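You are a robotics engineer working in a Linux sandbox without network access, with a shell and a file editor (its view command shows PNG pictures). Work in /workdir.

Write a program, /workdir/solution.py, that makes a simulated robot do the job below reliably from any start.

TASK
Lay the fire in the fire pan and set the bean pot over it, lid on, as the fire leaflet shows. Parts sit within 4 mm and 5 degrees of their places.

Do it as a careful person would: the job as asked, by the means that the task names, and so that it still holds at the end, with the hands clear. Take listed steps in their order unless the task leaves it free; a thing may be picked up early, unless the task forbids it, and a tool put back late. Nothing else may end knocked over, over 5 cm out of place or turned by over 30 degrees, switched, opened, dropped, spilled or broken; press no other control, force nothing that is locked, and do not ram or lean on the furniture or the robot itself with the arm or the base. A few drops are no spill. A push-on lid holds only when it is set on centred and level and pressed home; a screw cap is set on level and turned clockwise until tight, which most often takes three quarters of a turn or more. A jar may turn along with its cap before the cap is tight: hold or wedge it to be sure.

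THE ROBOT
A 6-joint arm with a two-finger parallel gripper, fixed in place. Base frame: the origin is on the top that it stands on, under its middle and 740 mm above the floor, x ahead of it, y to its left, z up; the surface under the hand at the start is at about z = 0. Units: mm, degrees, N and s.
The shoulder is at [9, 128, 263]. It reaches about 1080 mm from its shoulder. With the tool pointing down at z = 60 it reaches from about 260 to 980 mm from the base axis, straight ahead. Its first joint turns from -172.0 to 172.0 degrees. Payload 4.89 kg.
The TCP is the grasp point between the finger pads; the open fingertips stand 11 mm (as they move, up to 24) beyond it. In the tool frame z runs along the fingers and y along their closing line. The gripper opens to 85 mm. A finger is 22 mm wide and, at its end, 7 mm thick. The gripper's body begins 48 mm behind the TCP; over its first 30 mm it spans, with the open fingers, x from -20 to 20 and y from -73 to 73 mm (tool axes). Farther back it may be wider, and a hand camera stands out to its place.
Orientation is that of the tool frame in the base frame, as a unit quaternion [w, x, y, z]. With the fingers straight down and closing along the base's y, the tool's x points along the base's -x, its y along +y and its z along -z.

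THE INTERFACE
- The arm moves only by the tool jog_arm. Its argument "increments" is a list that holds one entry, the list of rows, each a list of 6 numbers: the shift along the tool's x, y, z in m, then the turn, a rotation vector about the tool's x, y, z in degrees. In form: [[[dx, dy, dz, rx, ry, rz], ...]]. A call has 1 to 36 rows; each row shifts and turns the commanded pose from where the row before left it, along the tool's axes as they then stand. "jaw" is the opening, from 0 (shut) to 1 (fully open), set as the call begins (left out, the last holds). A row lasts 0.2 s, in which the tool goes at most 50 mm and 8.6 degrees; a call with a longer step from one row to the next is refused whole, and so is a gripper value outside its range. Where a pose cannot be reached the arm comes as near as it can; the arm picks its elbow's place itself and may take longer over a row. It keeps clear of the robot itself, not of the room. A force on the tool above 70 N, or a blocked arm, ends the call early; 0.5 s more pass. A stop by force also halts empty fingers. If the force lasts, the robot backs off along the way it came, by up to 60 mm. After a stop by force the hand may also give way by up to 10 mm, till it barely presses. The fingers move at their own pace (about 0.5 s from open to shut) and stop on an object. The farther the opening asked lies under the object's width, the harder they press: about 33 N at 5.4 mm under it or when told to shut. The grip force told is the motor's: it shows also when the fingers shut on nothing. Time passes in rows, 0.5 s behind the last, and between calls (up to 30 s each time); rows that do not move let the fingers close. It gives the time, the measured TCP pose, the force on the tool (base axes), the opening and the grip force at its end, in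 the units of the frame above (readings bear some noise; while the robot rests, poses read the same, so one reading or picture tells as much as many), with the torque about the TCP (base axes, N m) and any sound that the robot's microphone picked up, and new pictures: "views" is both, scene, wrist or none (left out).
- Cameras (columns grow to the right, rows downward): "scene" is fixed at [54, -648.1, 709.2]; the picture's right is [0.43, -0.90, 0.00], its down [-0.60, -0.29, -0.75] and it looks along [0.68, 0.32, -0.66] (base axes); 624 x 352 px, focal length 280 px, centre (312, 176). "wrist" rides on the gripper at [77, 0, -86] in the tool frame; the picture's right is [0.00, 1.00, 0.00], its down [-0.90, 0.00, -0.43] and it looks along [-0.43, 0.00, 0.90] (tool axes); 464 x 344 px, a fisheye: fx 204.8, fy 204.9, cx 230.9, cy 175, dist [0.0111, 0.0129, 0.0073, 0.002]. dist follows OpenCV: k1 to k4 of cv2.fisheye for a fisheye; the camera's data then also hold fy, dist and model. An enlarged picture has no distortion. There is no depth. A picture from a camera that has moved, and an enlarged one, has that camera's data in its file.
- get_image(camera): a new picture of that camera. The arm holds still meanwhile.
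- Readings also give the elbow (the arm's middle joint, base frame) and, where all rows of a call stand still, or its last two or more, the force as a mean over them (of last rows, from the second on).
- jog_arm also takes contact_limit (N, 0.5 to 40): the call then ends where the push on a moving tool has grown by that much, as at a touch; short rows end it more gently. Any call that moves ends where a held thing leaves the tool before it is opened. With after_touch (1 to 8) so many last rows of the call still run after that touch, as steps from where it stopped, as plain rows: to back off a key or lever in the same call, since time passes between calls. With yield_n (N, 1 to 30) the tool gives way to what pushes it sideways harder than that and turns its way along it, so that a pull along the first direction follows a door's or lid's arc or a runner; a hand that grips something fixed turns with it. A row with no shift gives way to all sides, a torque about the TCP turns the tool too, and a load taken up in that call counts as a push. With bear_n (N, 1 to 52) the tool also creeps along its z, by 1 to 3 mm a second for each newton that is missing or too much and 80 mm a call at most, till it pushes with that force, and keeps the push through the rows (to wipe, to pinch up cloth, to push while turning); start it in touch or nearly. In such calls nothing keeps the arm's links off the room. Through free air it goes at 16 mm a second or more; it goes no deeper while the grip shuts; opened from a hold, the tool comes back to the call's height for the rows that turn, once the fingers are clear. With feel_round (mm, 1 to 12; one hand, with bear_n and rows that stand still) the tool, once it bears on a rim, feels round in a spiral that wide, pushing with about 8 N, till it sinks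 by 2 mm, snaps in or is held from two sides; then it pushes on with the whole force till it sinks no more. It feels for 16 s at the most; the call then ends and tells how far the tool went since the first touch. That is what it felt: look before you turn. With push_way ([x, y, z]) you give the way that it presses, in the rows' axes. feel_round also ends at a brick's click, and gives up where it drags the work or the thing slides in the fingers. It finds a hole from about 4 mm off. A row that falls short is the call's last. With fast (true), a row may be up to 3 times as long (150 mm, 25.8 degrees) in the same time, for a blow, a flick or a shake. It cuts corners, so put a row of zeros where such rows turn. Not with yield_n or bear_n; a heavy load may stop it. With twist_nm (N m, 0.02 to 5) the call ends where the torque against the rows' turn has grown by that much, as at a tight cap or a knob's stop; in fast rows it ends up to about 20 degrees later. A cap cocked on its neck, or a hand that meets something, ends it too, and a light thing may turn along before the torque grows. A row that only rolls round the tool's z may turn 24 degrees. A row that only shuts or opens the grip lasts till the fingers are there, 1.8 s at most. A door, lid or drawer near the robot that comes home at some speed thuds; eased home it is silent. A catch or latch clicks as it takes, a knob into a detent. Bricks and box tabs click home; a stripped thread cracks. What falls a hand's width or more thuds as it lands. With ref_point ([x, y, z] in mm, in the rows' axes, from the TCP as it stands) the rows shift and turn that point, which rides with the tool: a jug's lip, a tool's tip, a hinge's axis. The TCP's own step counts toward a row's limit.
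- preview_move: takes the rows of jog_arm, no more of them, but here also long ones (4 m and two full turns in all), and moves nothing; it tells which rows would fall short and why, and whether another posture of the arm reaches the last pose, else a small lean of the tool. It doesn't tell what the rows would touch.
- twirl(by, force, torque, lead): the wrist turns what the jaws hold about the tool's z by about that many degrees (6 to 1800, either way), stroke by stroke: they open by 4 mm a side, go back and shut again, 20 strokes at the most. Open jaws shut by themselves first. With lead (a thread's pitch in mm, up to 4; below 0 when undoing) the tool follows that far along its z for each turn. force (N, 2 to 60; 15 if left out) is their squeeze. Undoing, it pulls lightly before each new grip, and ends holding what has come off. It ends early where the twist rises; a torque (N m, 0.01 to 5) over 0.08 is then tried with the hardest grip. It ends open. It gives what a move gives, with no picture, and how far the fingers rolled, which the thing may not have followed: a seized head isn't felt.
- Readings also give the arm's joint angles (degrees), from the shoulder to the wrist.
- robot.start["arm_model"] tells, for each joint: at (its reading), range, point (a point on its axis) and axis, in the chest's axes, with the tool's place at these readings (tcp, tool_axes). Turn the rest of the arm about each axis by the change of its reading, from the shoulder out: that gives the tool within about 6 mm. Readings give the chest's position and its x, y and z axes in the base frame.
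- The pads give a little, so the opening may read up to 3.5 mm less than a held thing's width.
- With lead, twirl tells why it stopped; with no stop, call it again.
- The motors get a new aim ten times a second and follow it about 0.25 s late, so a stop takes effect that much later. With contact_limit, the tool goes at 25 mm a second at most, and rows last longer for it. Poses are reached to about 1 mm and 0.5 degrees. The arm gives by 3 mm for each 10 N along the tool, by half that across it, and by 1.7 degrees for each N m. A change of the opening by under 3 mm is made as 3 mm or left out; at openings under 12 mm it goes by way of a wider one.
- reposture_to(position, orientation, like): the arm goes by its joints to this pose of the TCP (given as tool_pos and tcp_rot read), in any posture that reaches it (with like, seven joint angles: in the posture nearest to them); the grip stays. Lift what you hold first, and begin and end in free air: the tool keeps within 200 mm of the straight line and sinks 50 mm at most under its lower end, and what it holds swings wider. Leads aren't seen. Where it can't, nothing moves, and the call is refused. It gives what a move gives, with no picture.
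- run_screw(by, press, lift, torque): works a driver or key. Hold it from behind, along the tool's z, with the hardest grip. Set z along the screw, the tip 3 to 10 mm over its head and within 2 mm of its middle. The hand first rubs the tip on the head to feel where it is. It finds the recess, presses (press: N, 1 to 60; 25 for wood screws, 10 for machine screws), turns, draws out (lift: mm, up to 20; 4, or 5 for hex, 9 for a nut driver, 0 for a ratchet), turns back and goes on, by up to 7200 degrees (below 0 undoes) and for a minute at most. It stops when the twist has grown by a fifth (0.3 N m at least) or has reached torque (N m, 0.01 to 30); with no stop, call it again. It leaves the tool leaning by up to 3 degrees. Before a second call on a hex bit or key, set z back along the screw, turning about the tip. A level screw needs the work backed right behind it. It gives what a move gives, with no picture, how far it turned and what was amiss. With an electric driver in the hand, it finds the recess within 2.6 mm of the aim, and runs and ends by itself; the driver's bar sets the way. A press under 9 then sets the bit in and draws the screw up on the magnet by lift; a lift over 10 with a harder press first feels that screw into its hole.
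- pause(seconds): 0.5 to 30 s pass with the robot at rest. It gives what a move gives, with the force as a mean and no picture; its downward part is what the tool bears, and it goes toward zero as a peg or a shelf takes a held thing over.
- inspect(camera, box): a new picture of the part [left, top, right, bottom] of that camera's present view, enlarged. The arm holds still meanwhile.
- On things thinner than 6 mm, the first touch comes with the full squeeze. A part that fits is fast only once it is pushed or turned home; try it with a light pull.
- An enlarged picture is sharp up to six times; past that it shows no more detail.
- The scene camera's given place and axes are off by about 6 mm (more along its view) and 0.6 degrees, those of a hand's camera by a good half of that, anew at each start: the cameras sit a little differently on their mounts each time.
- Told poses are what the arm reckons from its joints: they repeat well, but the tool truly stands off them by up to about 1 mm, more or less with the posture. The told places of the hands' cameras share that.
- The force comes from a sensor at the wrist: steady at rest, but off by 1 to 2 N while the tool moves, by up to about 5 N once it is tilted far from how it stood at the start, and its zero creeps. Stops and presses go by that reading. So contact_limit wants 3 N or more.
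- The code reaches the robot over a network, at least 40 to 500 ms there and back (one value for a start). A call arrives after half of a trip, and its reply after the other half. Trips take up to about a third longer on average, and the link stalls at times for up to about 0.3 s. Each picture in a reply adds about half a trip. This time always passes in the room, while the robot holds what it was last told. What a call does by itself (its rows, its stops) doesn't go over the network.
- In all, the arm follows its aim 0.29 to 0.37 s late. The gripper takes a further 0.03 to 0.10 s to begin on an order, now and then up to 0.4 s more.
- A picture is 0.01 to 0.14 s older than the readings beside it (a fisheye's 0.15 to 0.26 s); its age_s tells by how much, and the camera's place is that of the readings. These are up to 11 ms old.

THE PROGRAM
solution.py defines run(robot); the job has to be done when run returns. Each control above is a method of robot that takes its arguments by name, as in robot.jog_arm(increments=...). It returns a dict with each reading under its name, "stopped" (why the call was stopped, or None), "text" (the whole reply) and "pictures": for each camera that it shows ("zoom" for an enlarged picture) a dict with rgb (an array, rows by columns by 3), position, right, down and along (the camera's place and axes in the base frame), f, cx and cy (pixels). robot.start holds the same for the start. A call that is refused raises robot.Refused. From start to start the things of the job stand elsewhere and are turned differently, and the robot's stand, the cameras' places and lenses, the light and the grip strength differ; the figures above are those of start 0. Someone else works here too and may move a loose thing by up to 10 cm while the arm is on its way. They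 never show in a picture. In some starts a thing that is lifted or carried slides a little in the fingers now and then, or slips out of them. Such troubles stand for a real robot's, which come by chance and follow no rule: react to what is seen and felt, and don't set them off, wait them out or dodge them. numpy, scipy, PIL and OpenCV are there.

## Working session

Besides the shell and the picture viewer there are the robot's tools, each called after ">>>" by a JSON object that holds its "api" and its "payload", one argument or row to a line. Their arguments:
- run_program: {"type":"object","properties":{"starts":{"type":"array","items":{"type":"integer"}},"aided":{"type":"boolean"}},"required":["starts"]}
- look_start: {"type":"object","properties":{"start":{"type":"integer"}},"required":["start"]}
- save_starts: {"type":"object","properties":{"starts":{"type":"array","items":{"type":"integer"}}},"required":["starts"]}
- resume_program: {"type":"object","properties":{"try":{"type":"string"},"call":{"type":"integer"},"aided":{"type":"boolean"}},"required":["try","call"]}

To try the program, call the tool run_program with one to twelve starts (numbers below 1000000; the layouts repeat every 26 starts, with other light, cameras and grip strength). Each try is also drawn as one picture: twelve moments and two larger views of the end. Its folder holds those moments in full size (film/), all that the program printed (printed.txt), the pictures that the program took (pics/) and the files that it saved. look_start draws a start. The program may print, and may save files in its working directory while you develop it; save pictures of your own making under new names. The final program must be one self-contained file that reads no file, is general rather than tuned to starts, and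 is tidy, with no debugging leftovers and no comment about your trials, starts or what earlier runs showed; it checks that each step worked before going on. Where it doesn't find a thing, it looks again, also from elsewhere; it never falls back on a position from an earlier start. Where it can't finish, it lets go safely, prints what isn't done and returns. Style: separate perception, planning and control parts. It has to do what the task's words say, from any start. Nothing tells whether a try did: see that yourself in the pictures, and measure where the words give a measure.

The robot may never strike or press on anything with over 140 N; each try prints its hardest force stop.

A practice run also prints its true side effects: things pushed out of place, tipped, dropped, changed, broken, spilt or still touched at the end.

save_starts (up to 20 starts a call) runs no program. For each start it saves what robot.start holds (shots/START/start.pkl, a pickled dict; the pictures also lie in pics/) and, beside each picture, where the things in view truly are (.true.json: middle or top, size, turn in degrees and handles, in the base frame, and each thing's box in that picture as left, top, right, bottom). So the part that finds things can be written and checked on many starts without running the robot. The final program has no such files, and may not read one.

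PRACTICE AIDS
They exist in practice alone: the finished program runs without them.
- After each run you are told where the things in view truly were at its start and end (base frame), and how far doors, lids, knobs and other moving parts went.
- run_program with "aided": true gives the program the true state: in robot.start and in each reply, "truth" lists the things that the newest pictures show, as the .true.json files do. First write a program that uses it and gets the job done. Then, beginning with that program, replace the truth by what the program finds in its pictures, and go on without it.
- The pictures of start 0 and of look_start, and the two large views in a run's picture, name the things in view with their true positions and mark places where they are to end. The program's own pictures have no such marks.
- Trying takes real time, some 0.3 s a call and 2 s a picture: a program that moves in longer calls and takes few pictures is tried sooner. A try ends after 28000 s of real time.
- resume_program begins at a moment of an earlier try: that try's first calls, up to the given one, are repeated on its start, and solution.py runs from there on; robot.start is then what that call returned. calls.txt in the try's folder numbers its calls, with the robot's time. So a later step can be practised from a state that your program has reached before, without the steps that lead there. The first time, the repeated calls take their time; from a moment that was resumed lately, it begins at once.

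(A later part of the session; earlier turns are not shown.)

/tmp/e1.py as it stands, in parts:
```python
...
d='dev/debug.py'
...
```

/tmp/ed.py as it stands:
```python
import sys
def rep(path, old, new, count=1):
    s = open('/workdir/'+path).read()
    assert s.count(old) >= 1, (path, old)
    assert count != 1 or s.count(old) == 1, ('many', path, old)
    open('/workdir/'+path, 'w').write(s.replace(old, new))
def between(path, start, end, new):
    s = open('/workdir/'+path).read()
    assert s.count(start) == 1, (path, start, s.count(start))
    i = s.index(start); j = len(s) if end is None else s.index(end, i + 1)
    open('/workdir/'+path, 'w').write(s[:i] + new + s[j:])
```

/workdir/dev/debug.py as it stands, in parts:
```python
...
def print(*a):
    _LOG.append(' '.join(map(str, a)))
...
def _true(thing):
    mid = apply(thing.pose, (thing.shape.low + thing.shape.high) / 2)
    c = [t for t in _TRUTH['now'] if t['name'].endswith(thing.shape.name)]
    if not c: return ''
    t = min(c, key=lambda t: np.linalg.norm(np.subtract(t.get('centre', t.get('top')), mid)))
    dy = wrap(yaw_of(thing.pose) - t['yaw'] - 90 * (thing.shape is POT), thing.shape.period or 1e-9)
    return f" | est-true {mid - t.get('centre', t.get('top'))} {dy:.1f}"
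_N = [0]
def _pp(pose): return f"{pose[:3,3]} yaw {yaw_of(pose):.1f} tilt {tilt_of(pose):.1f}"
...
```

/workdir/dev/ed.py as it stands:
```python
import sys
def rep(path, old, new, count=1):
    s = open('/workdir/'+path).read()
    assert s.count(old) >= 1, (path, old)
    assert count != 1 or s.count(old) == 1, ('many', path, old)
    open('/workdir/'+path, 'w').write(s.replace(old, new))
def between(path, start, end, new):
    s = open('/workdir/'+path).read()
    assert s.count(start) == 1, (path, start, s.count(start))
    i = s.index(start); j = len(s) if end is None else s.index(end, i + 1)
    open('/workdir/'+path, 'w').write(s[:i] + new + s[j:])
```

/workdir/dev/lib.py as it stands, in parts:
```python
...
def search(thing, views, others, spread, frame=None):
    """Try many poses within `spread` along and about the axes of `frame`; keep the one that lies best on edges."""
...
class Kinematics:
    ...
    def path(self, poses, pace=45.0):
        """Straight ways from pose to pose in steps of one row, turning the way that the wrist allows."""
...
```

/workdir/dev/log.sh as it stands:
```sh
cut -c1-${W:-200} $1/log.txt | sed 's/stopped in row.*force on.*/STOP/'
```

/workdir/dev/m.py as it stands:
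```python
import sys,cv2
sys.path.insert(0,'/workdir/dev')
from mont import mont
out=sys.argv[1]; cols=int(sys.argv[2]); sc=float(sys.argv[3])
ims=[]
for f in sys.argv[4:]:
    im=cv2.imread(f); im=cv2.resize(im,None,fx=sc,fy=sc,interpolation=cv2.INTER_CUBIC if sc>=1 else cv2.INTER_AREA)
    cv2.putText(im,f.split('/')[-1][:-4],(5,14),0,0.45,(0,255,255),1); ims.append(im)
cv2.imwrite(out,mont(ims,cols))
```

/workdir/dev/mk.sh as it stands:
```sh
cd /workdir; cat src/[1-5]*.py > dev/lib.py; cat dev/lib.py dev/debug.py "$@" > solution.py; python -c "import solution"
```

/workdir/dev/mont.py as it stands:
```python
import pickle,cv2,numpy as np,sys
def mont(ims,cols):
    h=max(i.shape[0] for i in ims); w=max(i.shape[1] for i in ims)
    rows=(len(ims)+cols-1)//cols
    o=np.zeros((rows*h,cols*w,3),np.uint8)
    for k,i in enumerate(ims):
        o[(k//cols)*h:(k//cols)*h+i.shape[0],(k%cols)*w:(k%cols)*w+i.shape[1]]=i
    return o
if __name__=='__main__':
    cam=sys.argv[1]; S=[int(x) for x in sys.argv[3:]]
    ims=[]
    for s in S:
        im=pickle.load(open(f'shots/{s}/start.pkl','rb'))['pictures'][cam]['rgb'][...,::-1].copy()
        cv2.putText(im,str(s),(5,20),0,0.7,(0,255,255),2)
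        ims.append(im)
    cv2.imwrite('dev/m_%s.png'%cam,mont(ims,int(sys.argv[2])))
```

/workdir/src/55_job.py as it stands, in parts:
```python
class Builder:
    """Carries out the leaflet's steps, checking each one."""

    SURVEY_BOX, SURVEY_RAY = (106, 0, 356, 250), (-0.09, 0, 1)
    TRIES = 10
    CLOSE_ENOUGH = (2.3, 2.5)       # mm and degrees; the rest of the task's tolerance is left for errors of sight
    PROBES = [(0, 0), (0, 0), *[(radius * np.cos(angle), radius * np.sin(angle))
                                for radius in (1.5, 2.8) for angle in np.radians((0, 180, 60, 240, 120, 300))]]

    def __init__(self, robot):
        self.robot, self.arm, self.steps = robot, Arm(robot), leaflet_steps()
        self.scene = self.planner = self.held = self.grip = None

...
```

```bash
cd /workdir/runs/018_start7 && python ../../dev/m.py /tmp/a.png 3 0.8 d018* d019* d020* d021* d024* d025* && cat calls.txt | sed -n 60,100p | cut -c1-160
```

```text
60 130.1 s inspect
61 133.2 s jog_arm
62 134.5 s jog_arm
63 135.9 s jog_arm
64 139.9 s jog_arm
65 140.1 s inspect
66 141.7 s jog_arm
67 141.9 s inspect
68 143.1 s jog_arm
69 144.8 s jog_arm
70 146.0 s jog_arm
71 147.7 s jog_arm
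72 147.9 s inspect
73 151.6 s jog_arm
74 151.8 s inspect
75 153.5 s jog_arm
76 153.6 s inspect
77 156.8 s jog_arm
78 158.2 s jog_arm
79 159.7 s jog_arm
80 162.5 s jog_arm
81 162.6 s inspect
82 164.3 s jog_arm
83 164.5 s inspect
84 165.7 s jog_arm
85 167.3 s jog_arm
86 168.6 s jog_arm
87 170.3 s jog_arm
88 170.4 s inspect
89 173.0 s jog_arm
90 173.2 s inspect
91 174.5 s jog_arm
92 176.1 s jog_arm
93 176.2 s inspect
94 177.8 s jog_arm
95 178.0 s inspect
96 183.5 s jog_arm
97 183.7 s inspect
98 185.7 s jog_arm
99 185.8 s inspect
100 187.8 s jog_arm
```

View /tmp/a.png

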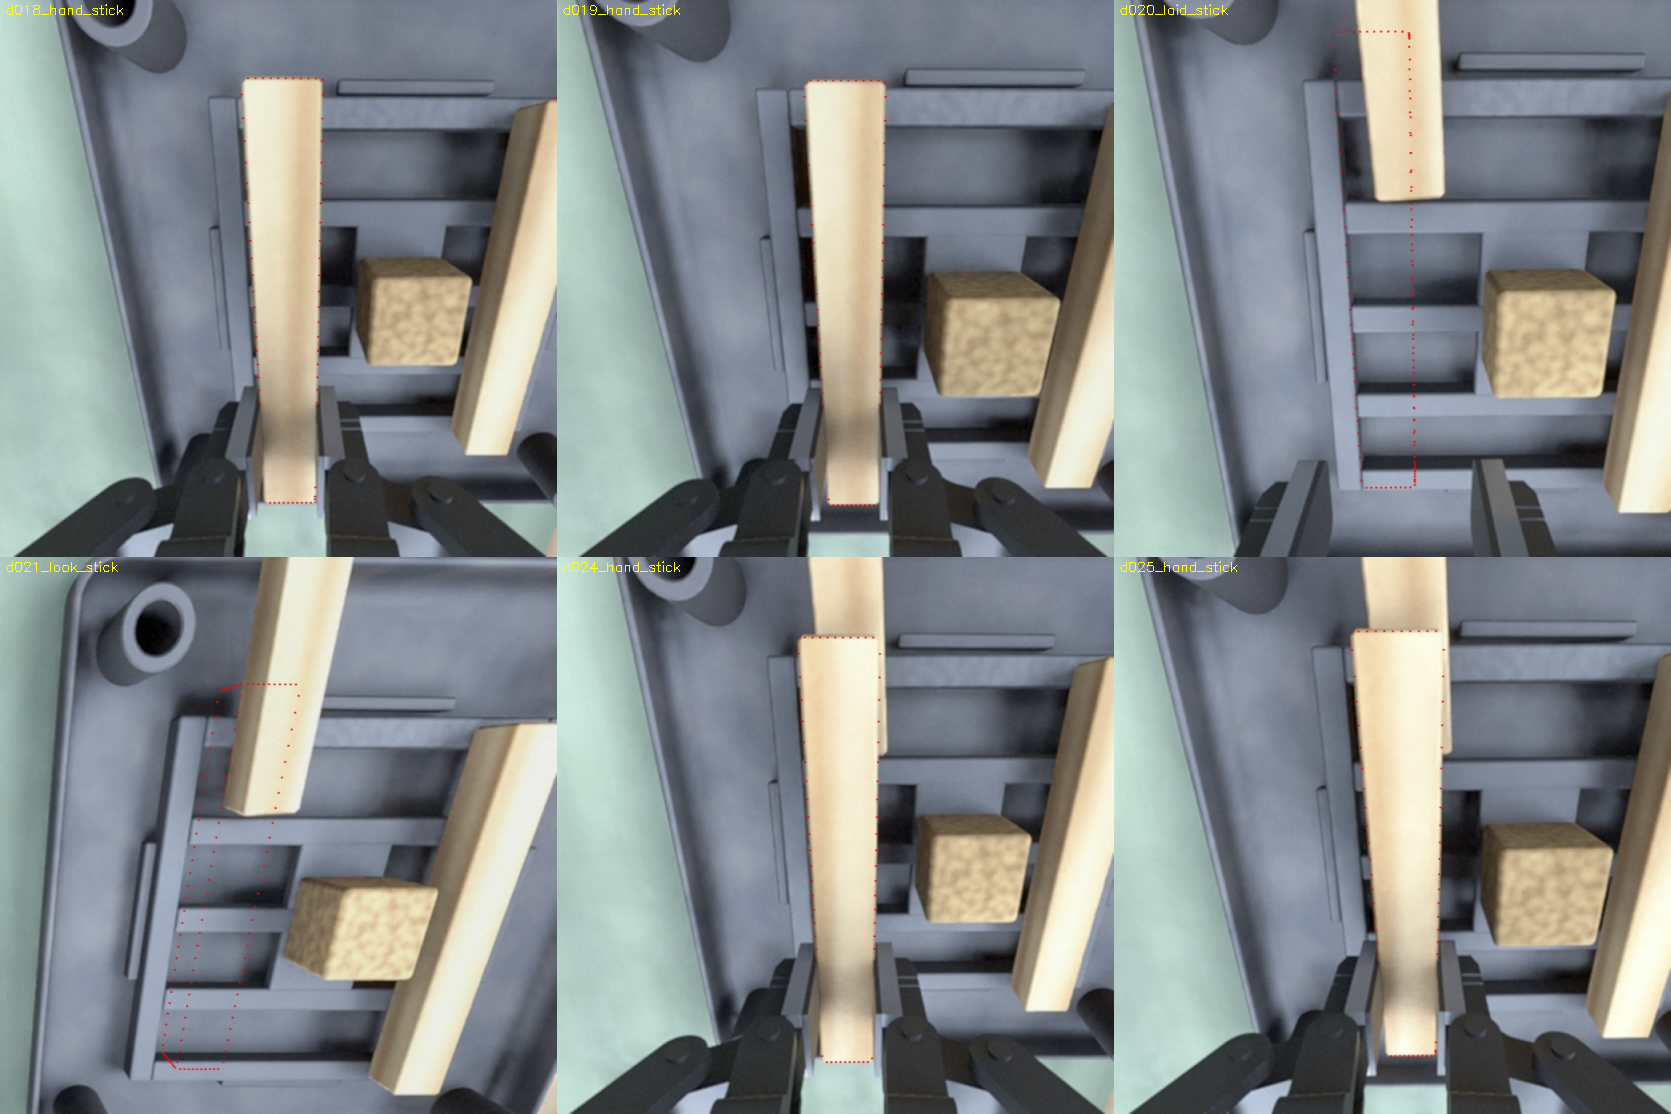

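```bash
cd /workdir && W=200 sh dev/log.sh runs/018_start21 | sed -n 150,260p
```

```text
  inhand leg share 0.87 shift [ 0.09 -0.67 -0.11] rot [ 0.55  0.05 -0.03] world [463.02 146.96  72.11] yaw -0.2 tilt 0.5 | est-true [2.35 0.44 0.11] 0.0
  [61] drift [1.12 0.61]
  inhand leg share 0.89 shift [ 0.11 -0.39 -0.14] rot [ 0.    0.1  -0.01] world [464.9  146.17  56.04] yaw -0.2 tilt 0.1 | est-true [1.96 0.27 0.04] -0.0
  [62] drift [ 0.66 -0.07]
    touch 28 False t=352.2 at [464.4 146.3 132. ] err [0.87 1.09 6.05] w=19.5 F=[-0.4  0.3  0.7]
  proud 0.2
  [63] LAID leg share 0.93 off [ 0.9  -0.11] yaw -0.0 | est-true [ 2.01 -0.22  0.01] -0.0
== leg t=354.9 cpu=54: [381.86 -17.02  12.  ] yaw -0.1 tilt 0.0 grip at [ -0.     0.   116.24] lean 0 open 36 joints [322.31 148.95   2.52]
  [64] confirm leg True [381.54 -16.91  12.  ] yaw -0.1 tilt 0.0 sup [0.92] | est-true [1.68 0.09 0.  ] -0.0
  [65] confirm leg True [382.59 -16.7   12.  ] yaw -0.1 tilt 0.0 sup [0.86, 0.93] | est-true [2.74 0.3  0.  ] -0.0
    touch 10 True t=363.1 at [382.9 -15.8 127.9] err [-0.15  1.92 -0.58] w=36.5 F=[-0.5  0.5  0.4]
    shut 1 True t=364.3 at [383.  -15.8 128. ] err [-0.05  1.92 -0.48] w=19.5 F=[-0.33  0.12  0.71]
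  inhand leg share 0.85 shift [ 0.56 -1.93  0.24] rot [ 1.22 -0.05 -0.05] world [627.94 -20.6   71.45] yaw -0.1 tilt 0.9 | est-true [ 2.54 -0.71 -0.56] -0.0
  [66] drift [ 0.26 -0.64]
  inhand leg share 0.89 shift [ 0.57 -0.29 -0.12] rot [0.38 0.24 0.02] world [628.41 -19.53  56.56] yaw -0.1 tilt 0.5 | est-true [ 2.06 -0.37  0.56] 0.0
  [67] drift [ 0.48 -0.28]
    touch 28 False t=378.3 at [629.4 -20.5 132.1] err [-0.13  1.12  6.06] w=19.5 F=[-0.3  0.   0.7]
  proud 0.1
  [68] LAID leg share 0.93 off [0.94 0.05] yaw -0.0 | est-true [ 2.06 -0.06  0.01] 0.0
== leg t=381.0 cpu=55: [381.31 149.23  12.  ] yaw -0.1 tilt 0.0 grip at [ -0.     0.   116.24] lean 0 open 36 joints [354.27 144.37   2.81]
  [69] confirm leg True [380.23 148.68  12.  ] yaw -0.1 tilt 0.0 sup [0.91] | est-true [0.37 0.68 0.  ] 0.0
  [70] confirm leg True [381.65 148.98  12.  ] yaw -0.1 tilt 0.0 sup [0.59, 0.92] | est-true [1.79 0.97 0.  ] 0.0
    touch 10 True t=388.4 at [382.8 150.  128.5] err [1.15 3.05 0.32] w=36.8 F=[-0.9  0.1  0. ]
    shut 1 True t=389.6 at [382.8 150.1 128.7] err [1.15 3.15 0.52] w=19.5 F=[-0.55  0.51  0.51]
  inhand leg share 0.89 shift [ 0.01 -1.09 -0.15] rot [ 1.01  0.04 -0.02] world [462.44 -18.87  72.16] yaw -30.2 tilt 1.0 | est-true [ 2.4  -0.15  0.15] 0.0
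  [71] drift [ 0.81 -0.33]
  inhand leg share 0.91 shift [ 0.32 -0.61 -0.27] rot [0.36 0.29 0.03] world [462.38 -19.4   56.42] yaw -30.3 tilt 0.6 | est-true [ 2.15 -0.51  0.41] -0.0
  [72] drift [0.96 0.01]
    touch 28 False t=402.2 at [465.  -20.4 132.6] err [1.04 2.77 6.52] w=19.5 F=[-0.3 -0.5  0.5]
  proud 0.5
  [73] LAID leg share 0.93 off [ 0.93 -0.32] yaw 0.0 | est-true [ 2.03 -0.51  0.02] 0.0
== ring t=404.9 cpu=57: [230.52  74.26  21.  ] yaw 0.1 tilt 0.0 grip at [ 9.59 42.   21.14] lean 36 open 32 joints [342.73 146.6   -2.61]
  [74] confirm ring True [232.39  73.51  21.  ] yaw 0.0 tilt 0.0 sup [0.91] | est-true [2.39 0.51 0.  ] 0.0
  [75] confirm ring True [232.29  72.82  21.  ] yaw -0.1 tilt 0.0 sup [0.81, 0.92] | est-true [ 2.29 -0.18  0.  ] -0.1
    touch 10 True t=413.6 at [242.1 115.3  42. ] err [-0.16  0.49  0.1 ] w=31.5 F=[ 0.7  0.  -2.1]
    shut 1 True t=414.7 at [242.1 115.3  42.2] err [-0.16  0.49  0.3 ] w=17.5 F=[ 0.49 -0.11 -1.19]
    jog 16 EXC t=420.4 at [556.3 106.2 190. ] err [-0.25  1.27 -0.01] w=0.0 F=[ 0.4 -0.1 -2. ] REPLY stopped in row 16: the held thing left the tool; the commanded pose is now the measured one
TROUBLE the pot ring it slipped out of the fingers
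  update: [('pot', 916, 162, 12), ('lid', 297, -132, 12)]
  update: [('pot', 916, 162, 12), ('lid', 297, -132, 12)]
  update: [('pot', 916, 162, 12), ('lid', 297, -132, 12)]
  update: [('pot', 916, 162, 12), ('lid', 297, -132, 12)]
  update: [('pot', 916, 162, 12), ('lid', 297, -132, 12)]
  update: [('pot', 916, 162, 12), ('lid', 297, -132, 12)]
  update: [('pot', 916, 162, 12), ('lid', 297, -132, 12)]
TROUBLE the pot ring it is nowhere to be seen
  update: [('pot', 916, 162, 12), ('lid', 297, -132, 12)]
  update: [('pot', 916, 162, 12), ('lid', 297, -132, 12)]
  update: [('pot', 916, 162, 12), ('lid', 297, -132, 12)]
TROUBLE the pot ring it is nowhere to be seen
  update: [('pot', 916, 162, 12), ('lid', 297, -132, 12)]
  update: [('pot', 916, 162, 12), ('lid', 297, -132, 12)]
  update: [('pot', 916, 162, 12), ('lid', 297, -132, 12)]
TROUBLE the pot ring it is nowhere to be seen
  update: [('pot', 916, 162, 12), ('lid', 297, -132, 12)]
  update: [('pot', 916, 162, 12), ('lid', 297, -132, 12)]
  update: [('pot', 916, 162, 12), ('lid', 297, -132, 12)]
TROUBLE the pot ring it is nowhere to be seen
  update: [('pot', 916, 162, 12), ('lid', 297, -132, 12)]
  update: [('pot', 916, 162, 12), ('lid', 297, -132, 12)]
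  update: [('pot', 916, 162, 12), ('lid', 297, -132, 12)]
TROUBLE the pot ring it is nowhere to be seen
  update: [('pot', 916, 162, 12), ('lid', 297, -132, 12)]
  update: [('pot', 916, 162, 12), ('lid', 297, -132, 12)]
  update: [('pot', 916, 162, 12), ('lid', 297, -132, 12)]
TROUBLE the pot ring it is nowhere to be seen
  update: [('pot', 916, 162, 12), ('lid', 297, -132, 12)]
  update: [('pot', 916, 162, 12), ('lid', 297, -132, 12)]
  update: [('pot', 916, 162, 12), ('lid', 297, -132, 12)]
TROUBLE the pot ring it is nowhere to be seen
  update: [('pot', 916, 162, 12), ('lid', 297, -132, 12)]
  update: [('pot', 916, 162, 12), ('lid', 297, -132, 12)]
  update: [('pot', 916, 162, 12), ('lid', 297, -132, 12)]
TROUBLE the pot ring it is nowhere to be seen
  update: [('pot', 916, 162, 12), ('lid', 297, -132, 12)]
  update: [('pot', 916, 162, 12), ('lid', 297, -132, 12)]
  update: [('pot', 916, 162, 12), ('lid', 297, -132, 12)]
TROUBLE the pot ring it is nowhere to be seen
SCORE gra 0.5/0 sta 1.0/0 sti 1.0/0 sti 0.0/0 sti 1.0/0 sti ? sti ? sti 12.7/7 sti ? sti ? leg 0.9/-0 leg 0.1/0 leg 0.1/0 leg 1.1/-0 rin ? pot ? lid ?
```

View /workdir/runs/018_start21/film.png

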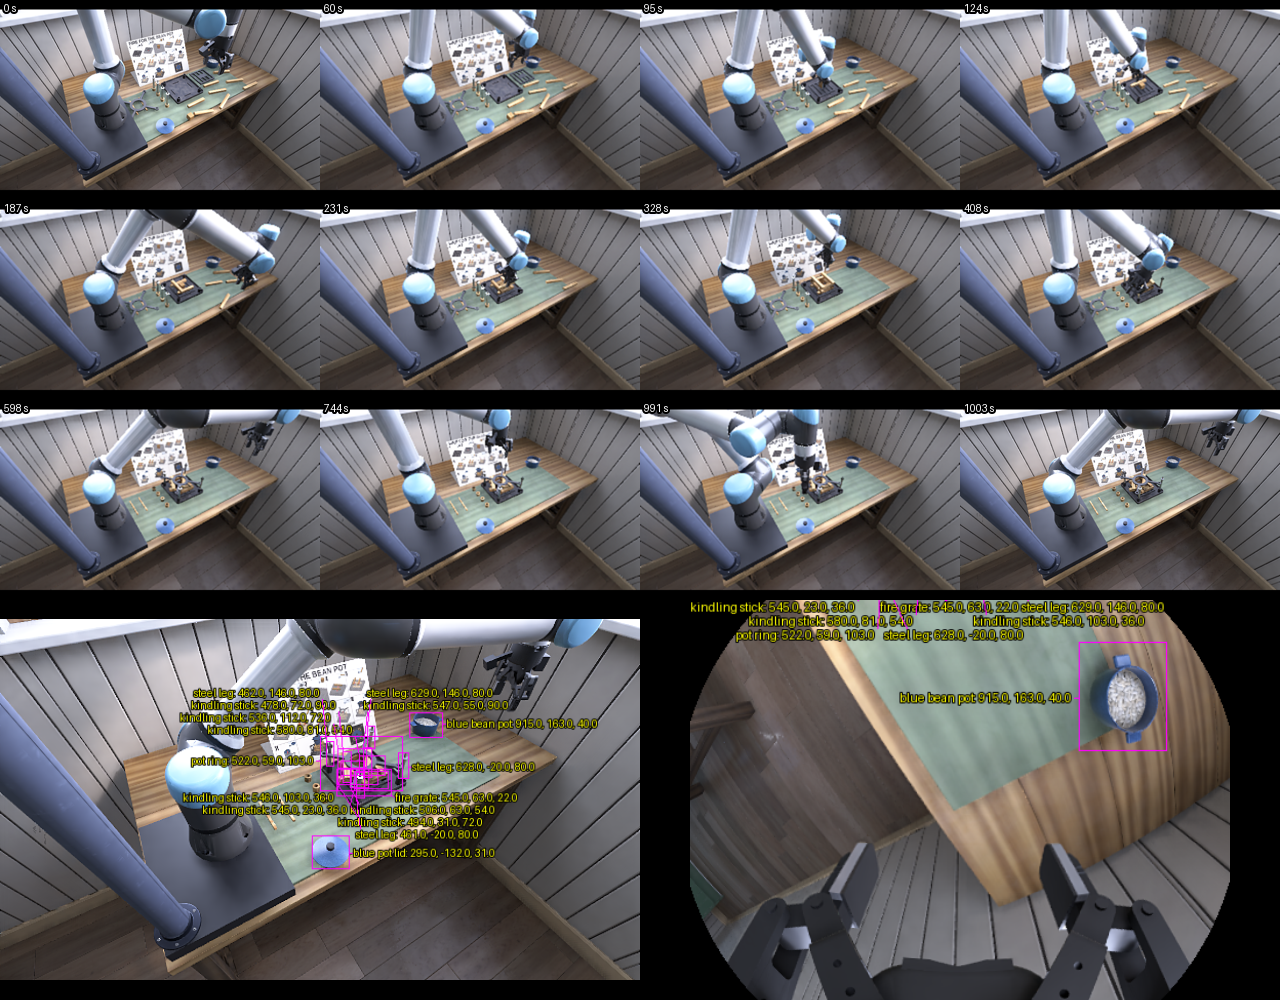

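```bash
cd /workdir && python - <<'E'
import sys; sys.path.insert(0,'dev')
from ed import *
rep('dev/debug.py', """{dy:.1f}"
_N""", """{dy:.1f} T{t.get('tilt', 0):.0f}"
_N""")
rep('src/55_job.py', "TRIES = 10", "TRIES = 4")
E
cat > dev/sum.py <<'E'
import sys, re
for run in sys.argv[1:]:
    print('#', run); t = 0; last = ''
    for l in open(run + '/log.txt'):
        l = l.rstrip(); m = re.search(r' t=([\d.]+)', l)
        if m: t = float(m.group(1))
        out = None
        if l.startswith('TROUBLE') or l.startswith('SCORE') or 'SHOVE' in l or 'Error' in l or l.startswith('NOTE'): out = l
        elif 'REPLY' in l: out = 'REPLY ' + re.sub('stopped in row.*force on.*', 'STOP', l.split('REPLY')[1])[:110]
        elif 'inhand' in l:
            n = [float(x) for x in re.findall(r'-?\d+\.?\d*', l.split('world')[0])]
            if n[0] < 0.7 or max(map(abs, n[1:4])) > 2.5 or max(map(abs, n[4:7])) > 2: out = re.sub(r'world.*tilt', 'tilt', l)
        elif 'proud' in l and abs(float(l.split()[-1])) > 2.5: out = l
        if out and out != last: print(f' {t:.0f}', re.sub(r' +', ' ', out)[:170]); last = out
E
python dev/sum.py runs/018_start5 runs/018_start1; cat shots/7/pics/000_wrist.true.json | head -30; sh dev/mk.sh
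```

```text
# runs/018_start5
 479  inhand pot share 0.92 shift [-1.8 -3.01 2.95] rot [ 3.77 -0.51 0.16] tilt 3.8 | est-true [2.11 0.24 0.62] -0.3
 503 REPLY out of reach, approached as far as the arm can: row 3 (row 3: the arm would meet the robot's body; short by 4
 503 TROUBLE the lid it did not lift
 533 SCORE gra 1.6/0 sta 0.3/0 sti 1.0/0 sti 1.6/0 sti 1.1/0 sti 1.5/0 sti 0.8/0 sti 0.1/0 sti 0.6/0 sti 1.5/0 leg 0.5/-0 leg 0.1/-0 leg 0.7/-0 leg 0.7/0 rin 1.8/0 pot 0.9/0 l
# runs/018_start1
 191 TROUBLE a stick of layer 3 it is no longer where it was
 357  proud 32.1
 362  proud 32.4
 431  inhand pot share 0.90 shift [-0.61 5.06 2.53] rot [-4.1 -0.83 0.38] tilt 4.6 | est-true [ 0.36 -0.73 -0.13] -0.3
 465 SCORE gra 0.5/0 sta 1.0/0 sti 0.0/0 sti 1.0/0 sti 1.4/0 sti 1.0/0 sti 0.0/0 sti 1.0/0 sti 1.0/0 sti 0.0/0 leg 1.1/0 leg 0.1/0 leg 0.1/-0 leg 1.0/0 rin 1.0/0 pot 2.0/0 lid
{"time_s": 0.0, "things": [{"name": "fire grate", "centre": [800.0, 193.0, 18.0], "size": [130.0, 130.0, 11.0], "yaw": 0.0, "tilt": 0, "foot_top_z": [12.0, 23.0], "box": [138, 244, 182, 281]}, {"name": "fire starter", "centre": [370.0, -97.0, 15.0], "size": [30.0, 30.0, 30.0], "yaw": 152.0, "tilt": 90, "foot_top_z": [0.0, 30.0], "box": [11, 99, 31, 122]}, {"name": "kindling stick", "centre": [561.0, -41.0, 21.0], "size": [125.0, 18.0, 18.0], "yaw": -27.0, "tilt": 0, "foot_top_z": [12.0, 30.0], "box": [49, 161, 59, 207]}, {"name": "kindling stick", "centre": [419.0, -2.0, 21.0], "size": [125.0, 18.0, 18.0], "yaw": 12.0, "tilt": 0, "foot_top_z": [12.0, 30.0], "box": [28, 92, 68, 157]}, {"name": "kindling stick", "centre": [957.0, 66.0, 21.0], "size": [125.0, 18.0, 18.0], "yaw": 179.0, "tilt": 0, "foot_top_z": [12.0, 30.0]}, {"name": "kindling stick", "centre": [790.0, 11.0, 21.0], "size": [125.0, 18.0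, 18.0], "yaw": 0.0, "tilt": 0, "foot_top_z": [12.0, 30.0], "box": [85, 236, 101, 259]}, {"name": "kindling stick", "centre": [777.0, -86.0, 9.0], "size": [125.0, 18.0, 18.0], "yaw": 174.0, "tilt": 90, "foot_top_z": [0.0, 18.0], "box": [64, 228, 83, 258]}, {"name": "kindling stick", "centre": [687.0, -19.0, 21.0], "size": [125.0, 18.0, 18.0], "yaw": 89.0, "tilt": 0, "foot_top_z": [12.0, 30.0], "box": [57, 218, 95, 233]}, {"name": "kindling stick", "centre": [947.0, 11.0, 21.0], "size": [125.0, 18.0, 18.0], "yaw": 0.0, "tilt": 0, "foot_top_z": [12.0, 30.0]}, {"name": "kindling stick", "centre": [942.0, -54.0, 21.0], "size": [125.0, 18.0, 18.0], "yaw": -156.0, "tilt": 0, "foot_top_z": [12.0, 30.0]}, {"name": "steel leg", "centre": [430.0, 83.0, 76.0], "size": [20.0, 20.0, 128.0], "yaw": 0.0, "tilt": 0, "foot_top_z": [12.0, 140.0], "box": [30, 126, 74, 150]}, {"name": "steel leg", "centre": [430.0, 138.0, 76.0], "size": [20.0, 20.0, 128.0], "yaw": 0.0, "tilt": 0, "foot_top_z": [12.0, 140.0], "box": [51, 123, 94, 148]}, {"name": "steel leg", "centre": [430.0, 193.0, 76.0], "size": [20.0, 20.0, 128.0], "yaw": 0.0, "tilt": 0, "foot_top_z": [12.0, 140.0], "box": [77, 120, 118, 145]}, {"name": "steel leg", "centre": [430.0, 248.0, 76.0], "size": [20.0, 20.0, 128.0], "yaw": 0.0, "tilt": 0, "foot_top_z": [12.0, 140.0], "box": [108, 118, 145, 142]}, {"name": "pot ring", "centre": [280.0, 173.0, 25.0], "size": [189.0, 188.0, 8.0], "yaw": 0.0, "tilt": 0, "foot_top_z": [21.0, 29.0], "box": [33, -23, 170, 110]}, {"name": "blue bean pot", "centre": [945.0, 217.0, 40.0], "size": [98.0, 132.0, 56.0], "yaw": -18.0, "tilt": 0, "foot_top_z": [12.0, 68.0], "box": [146, 281, 189, 313]}]}
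```

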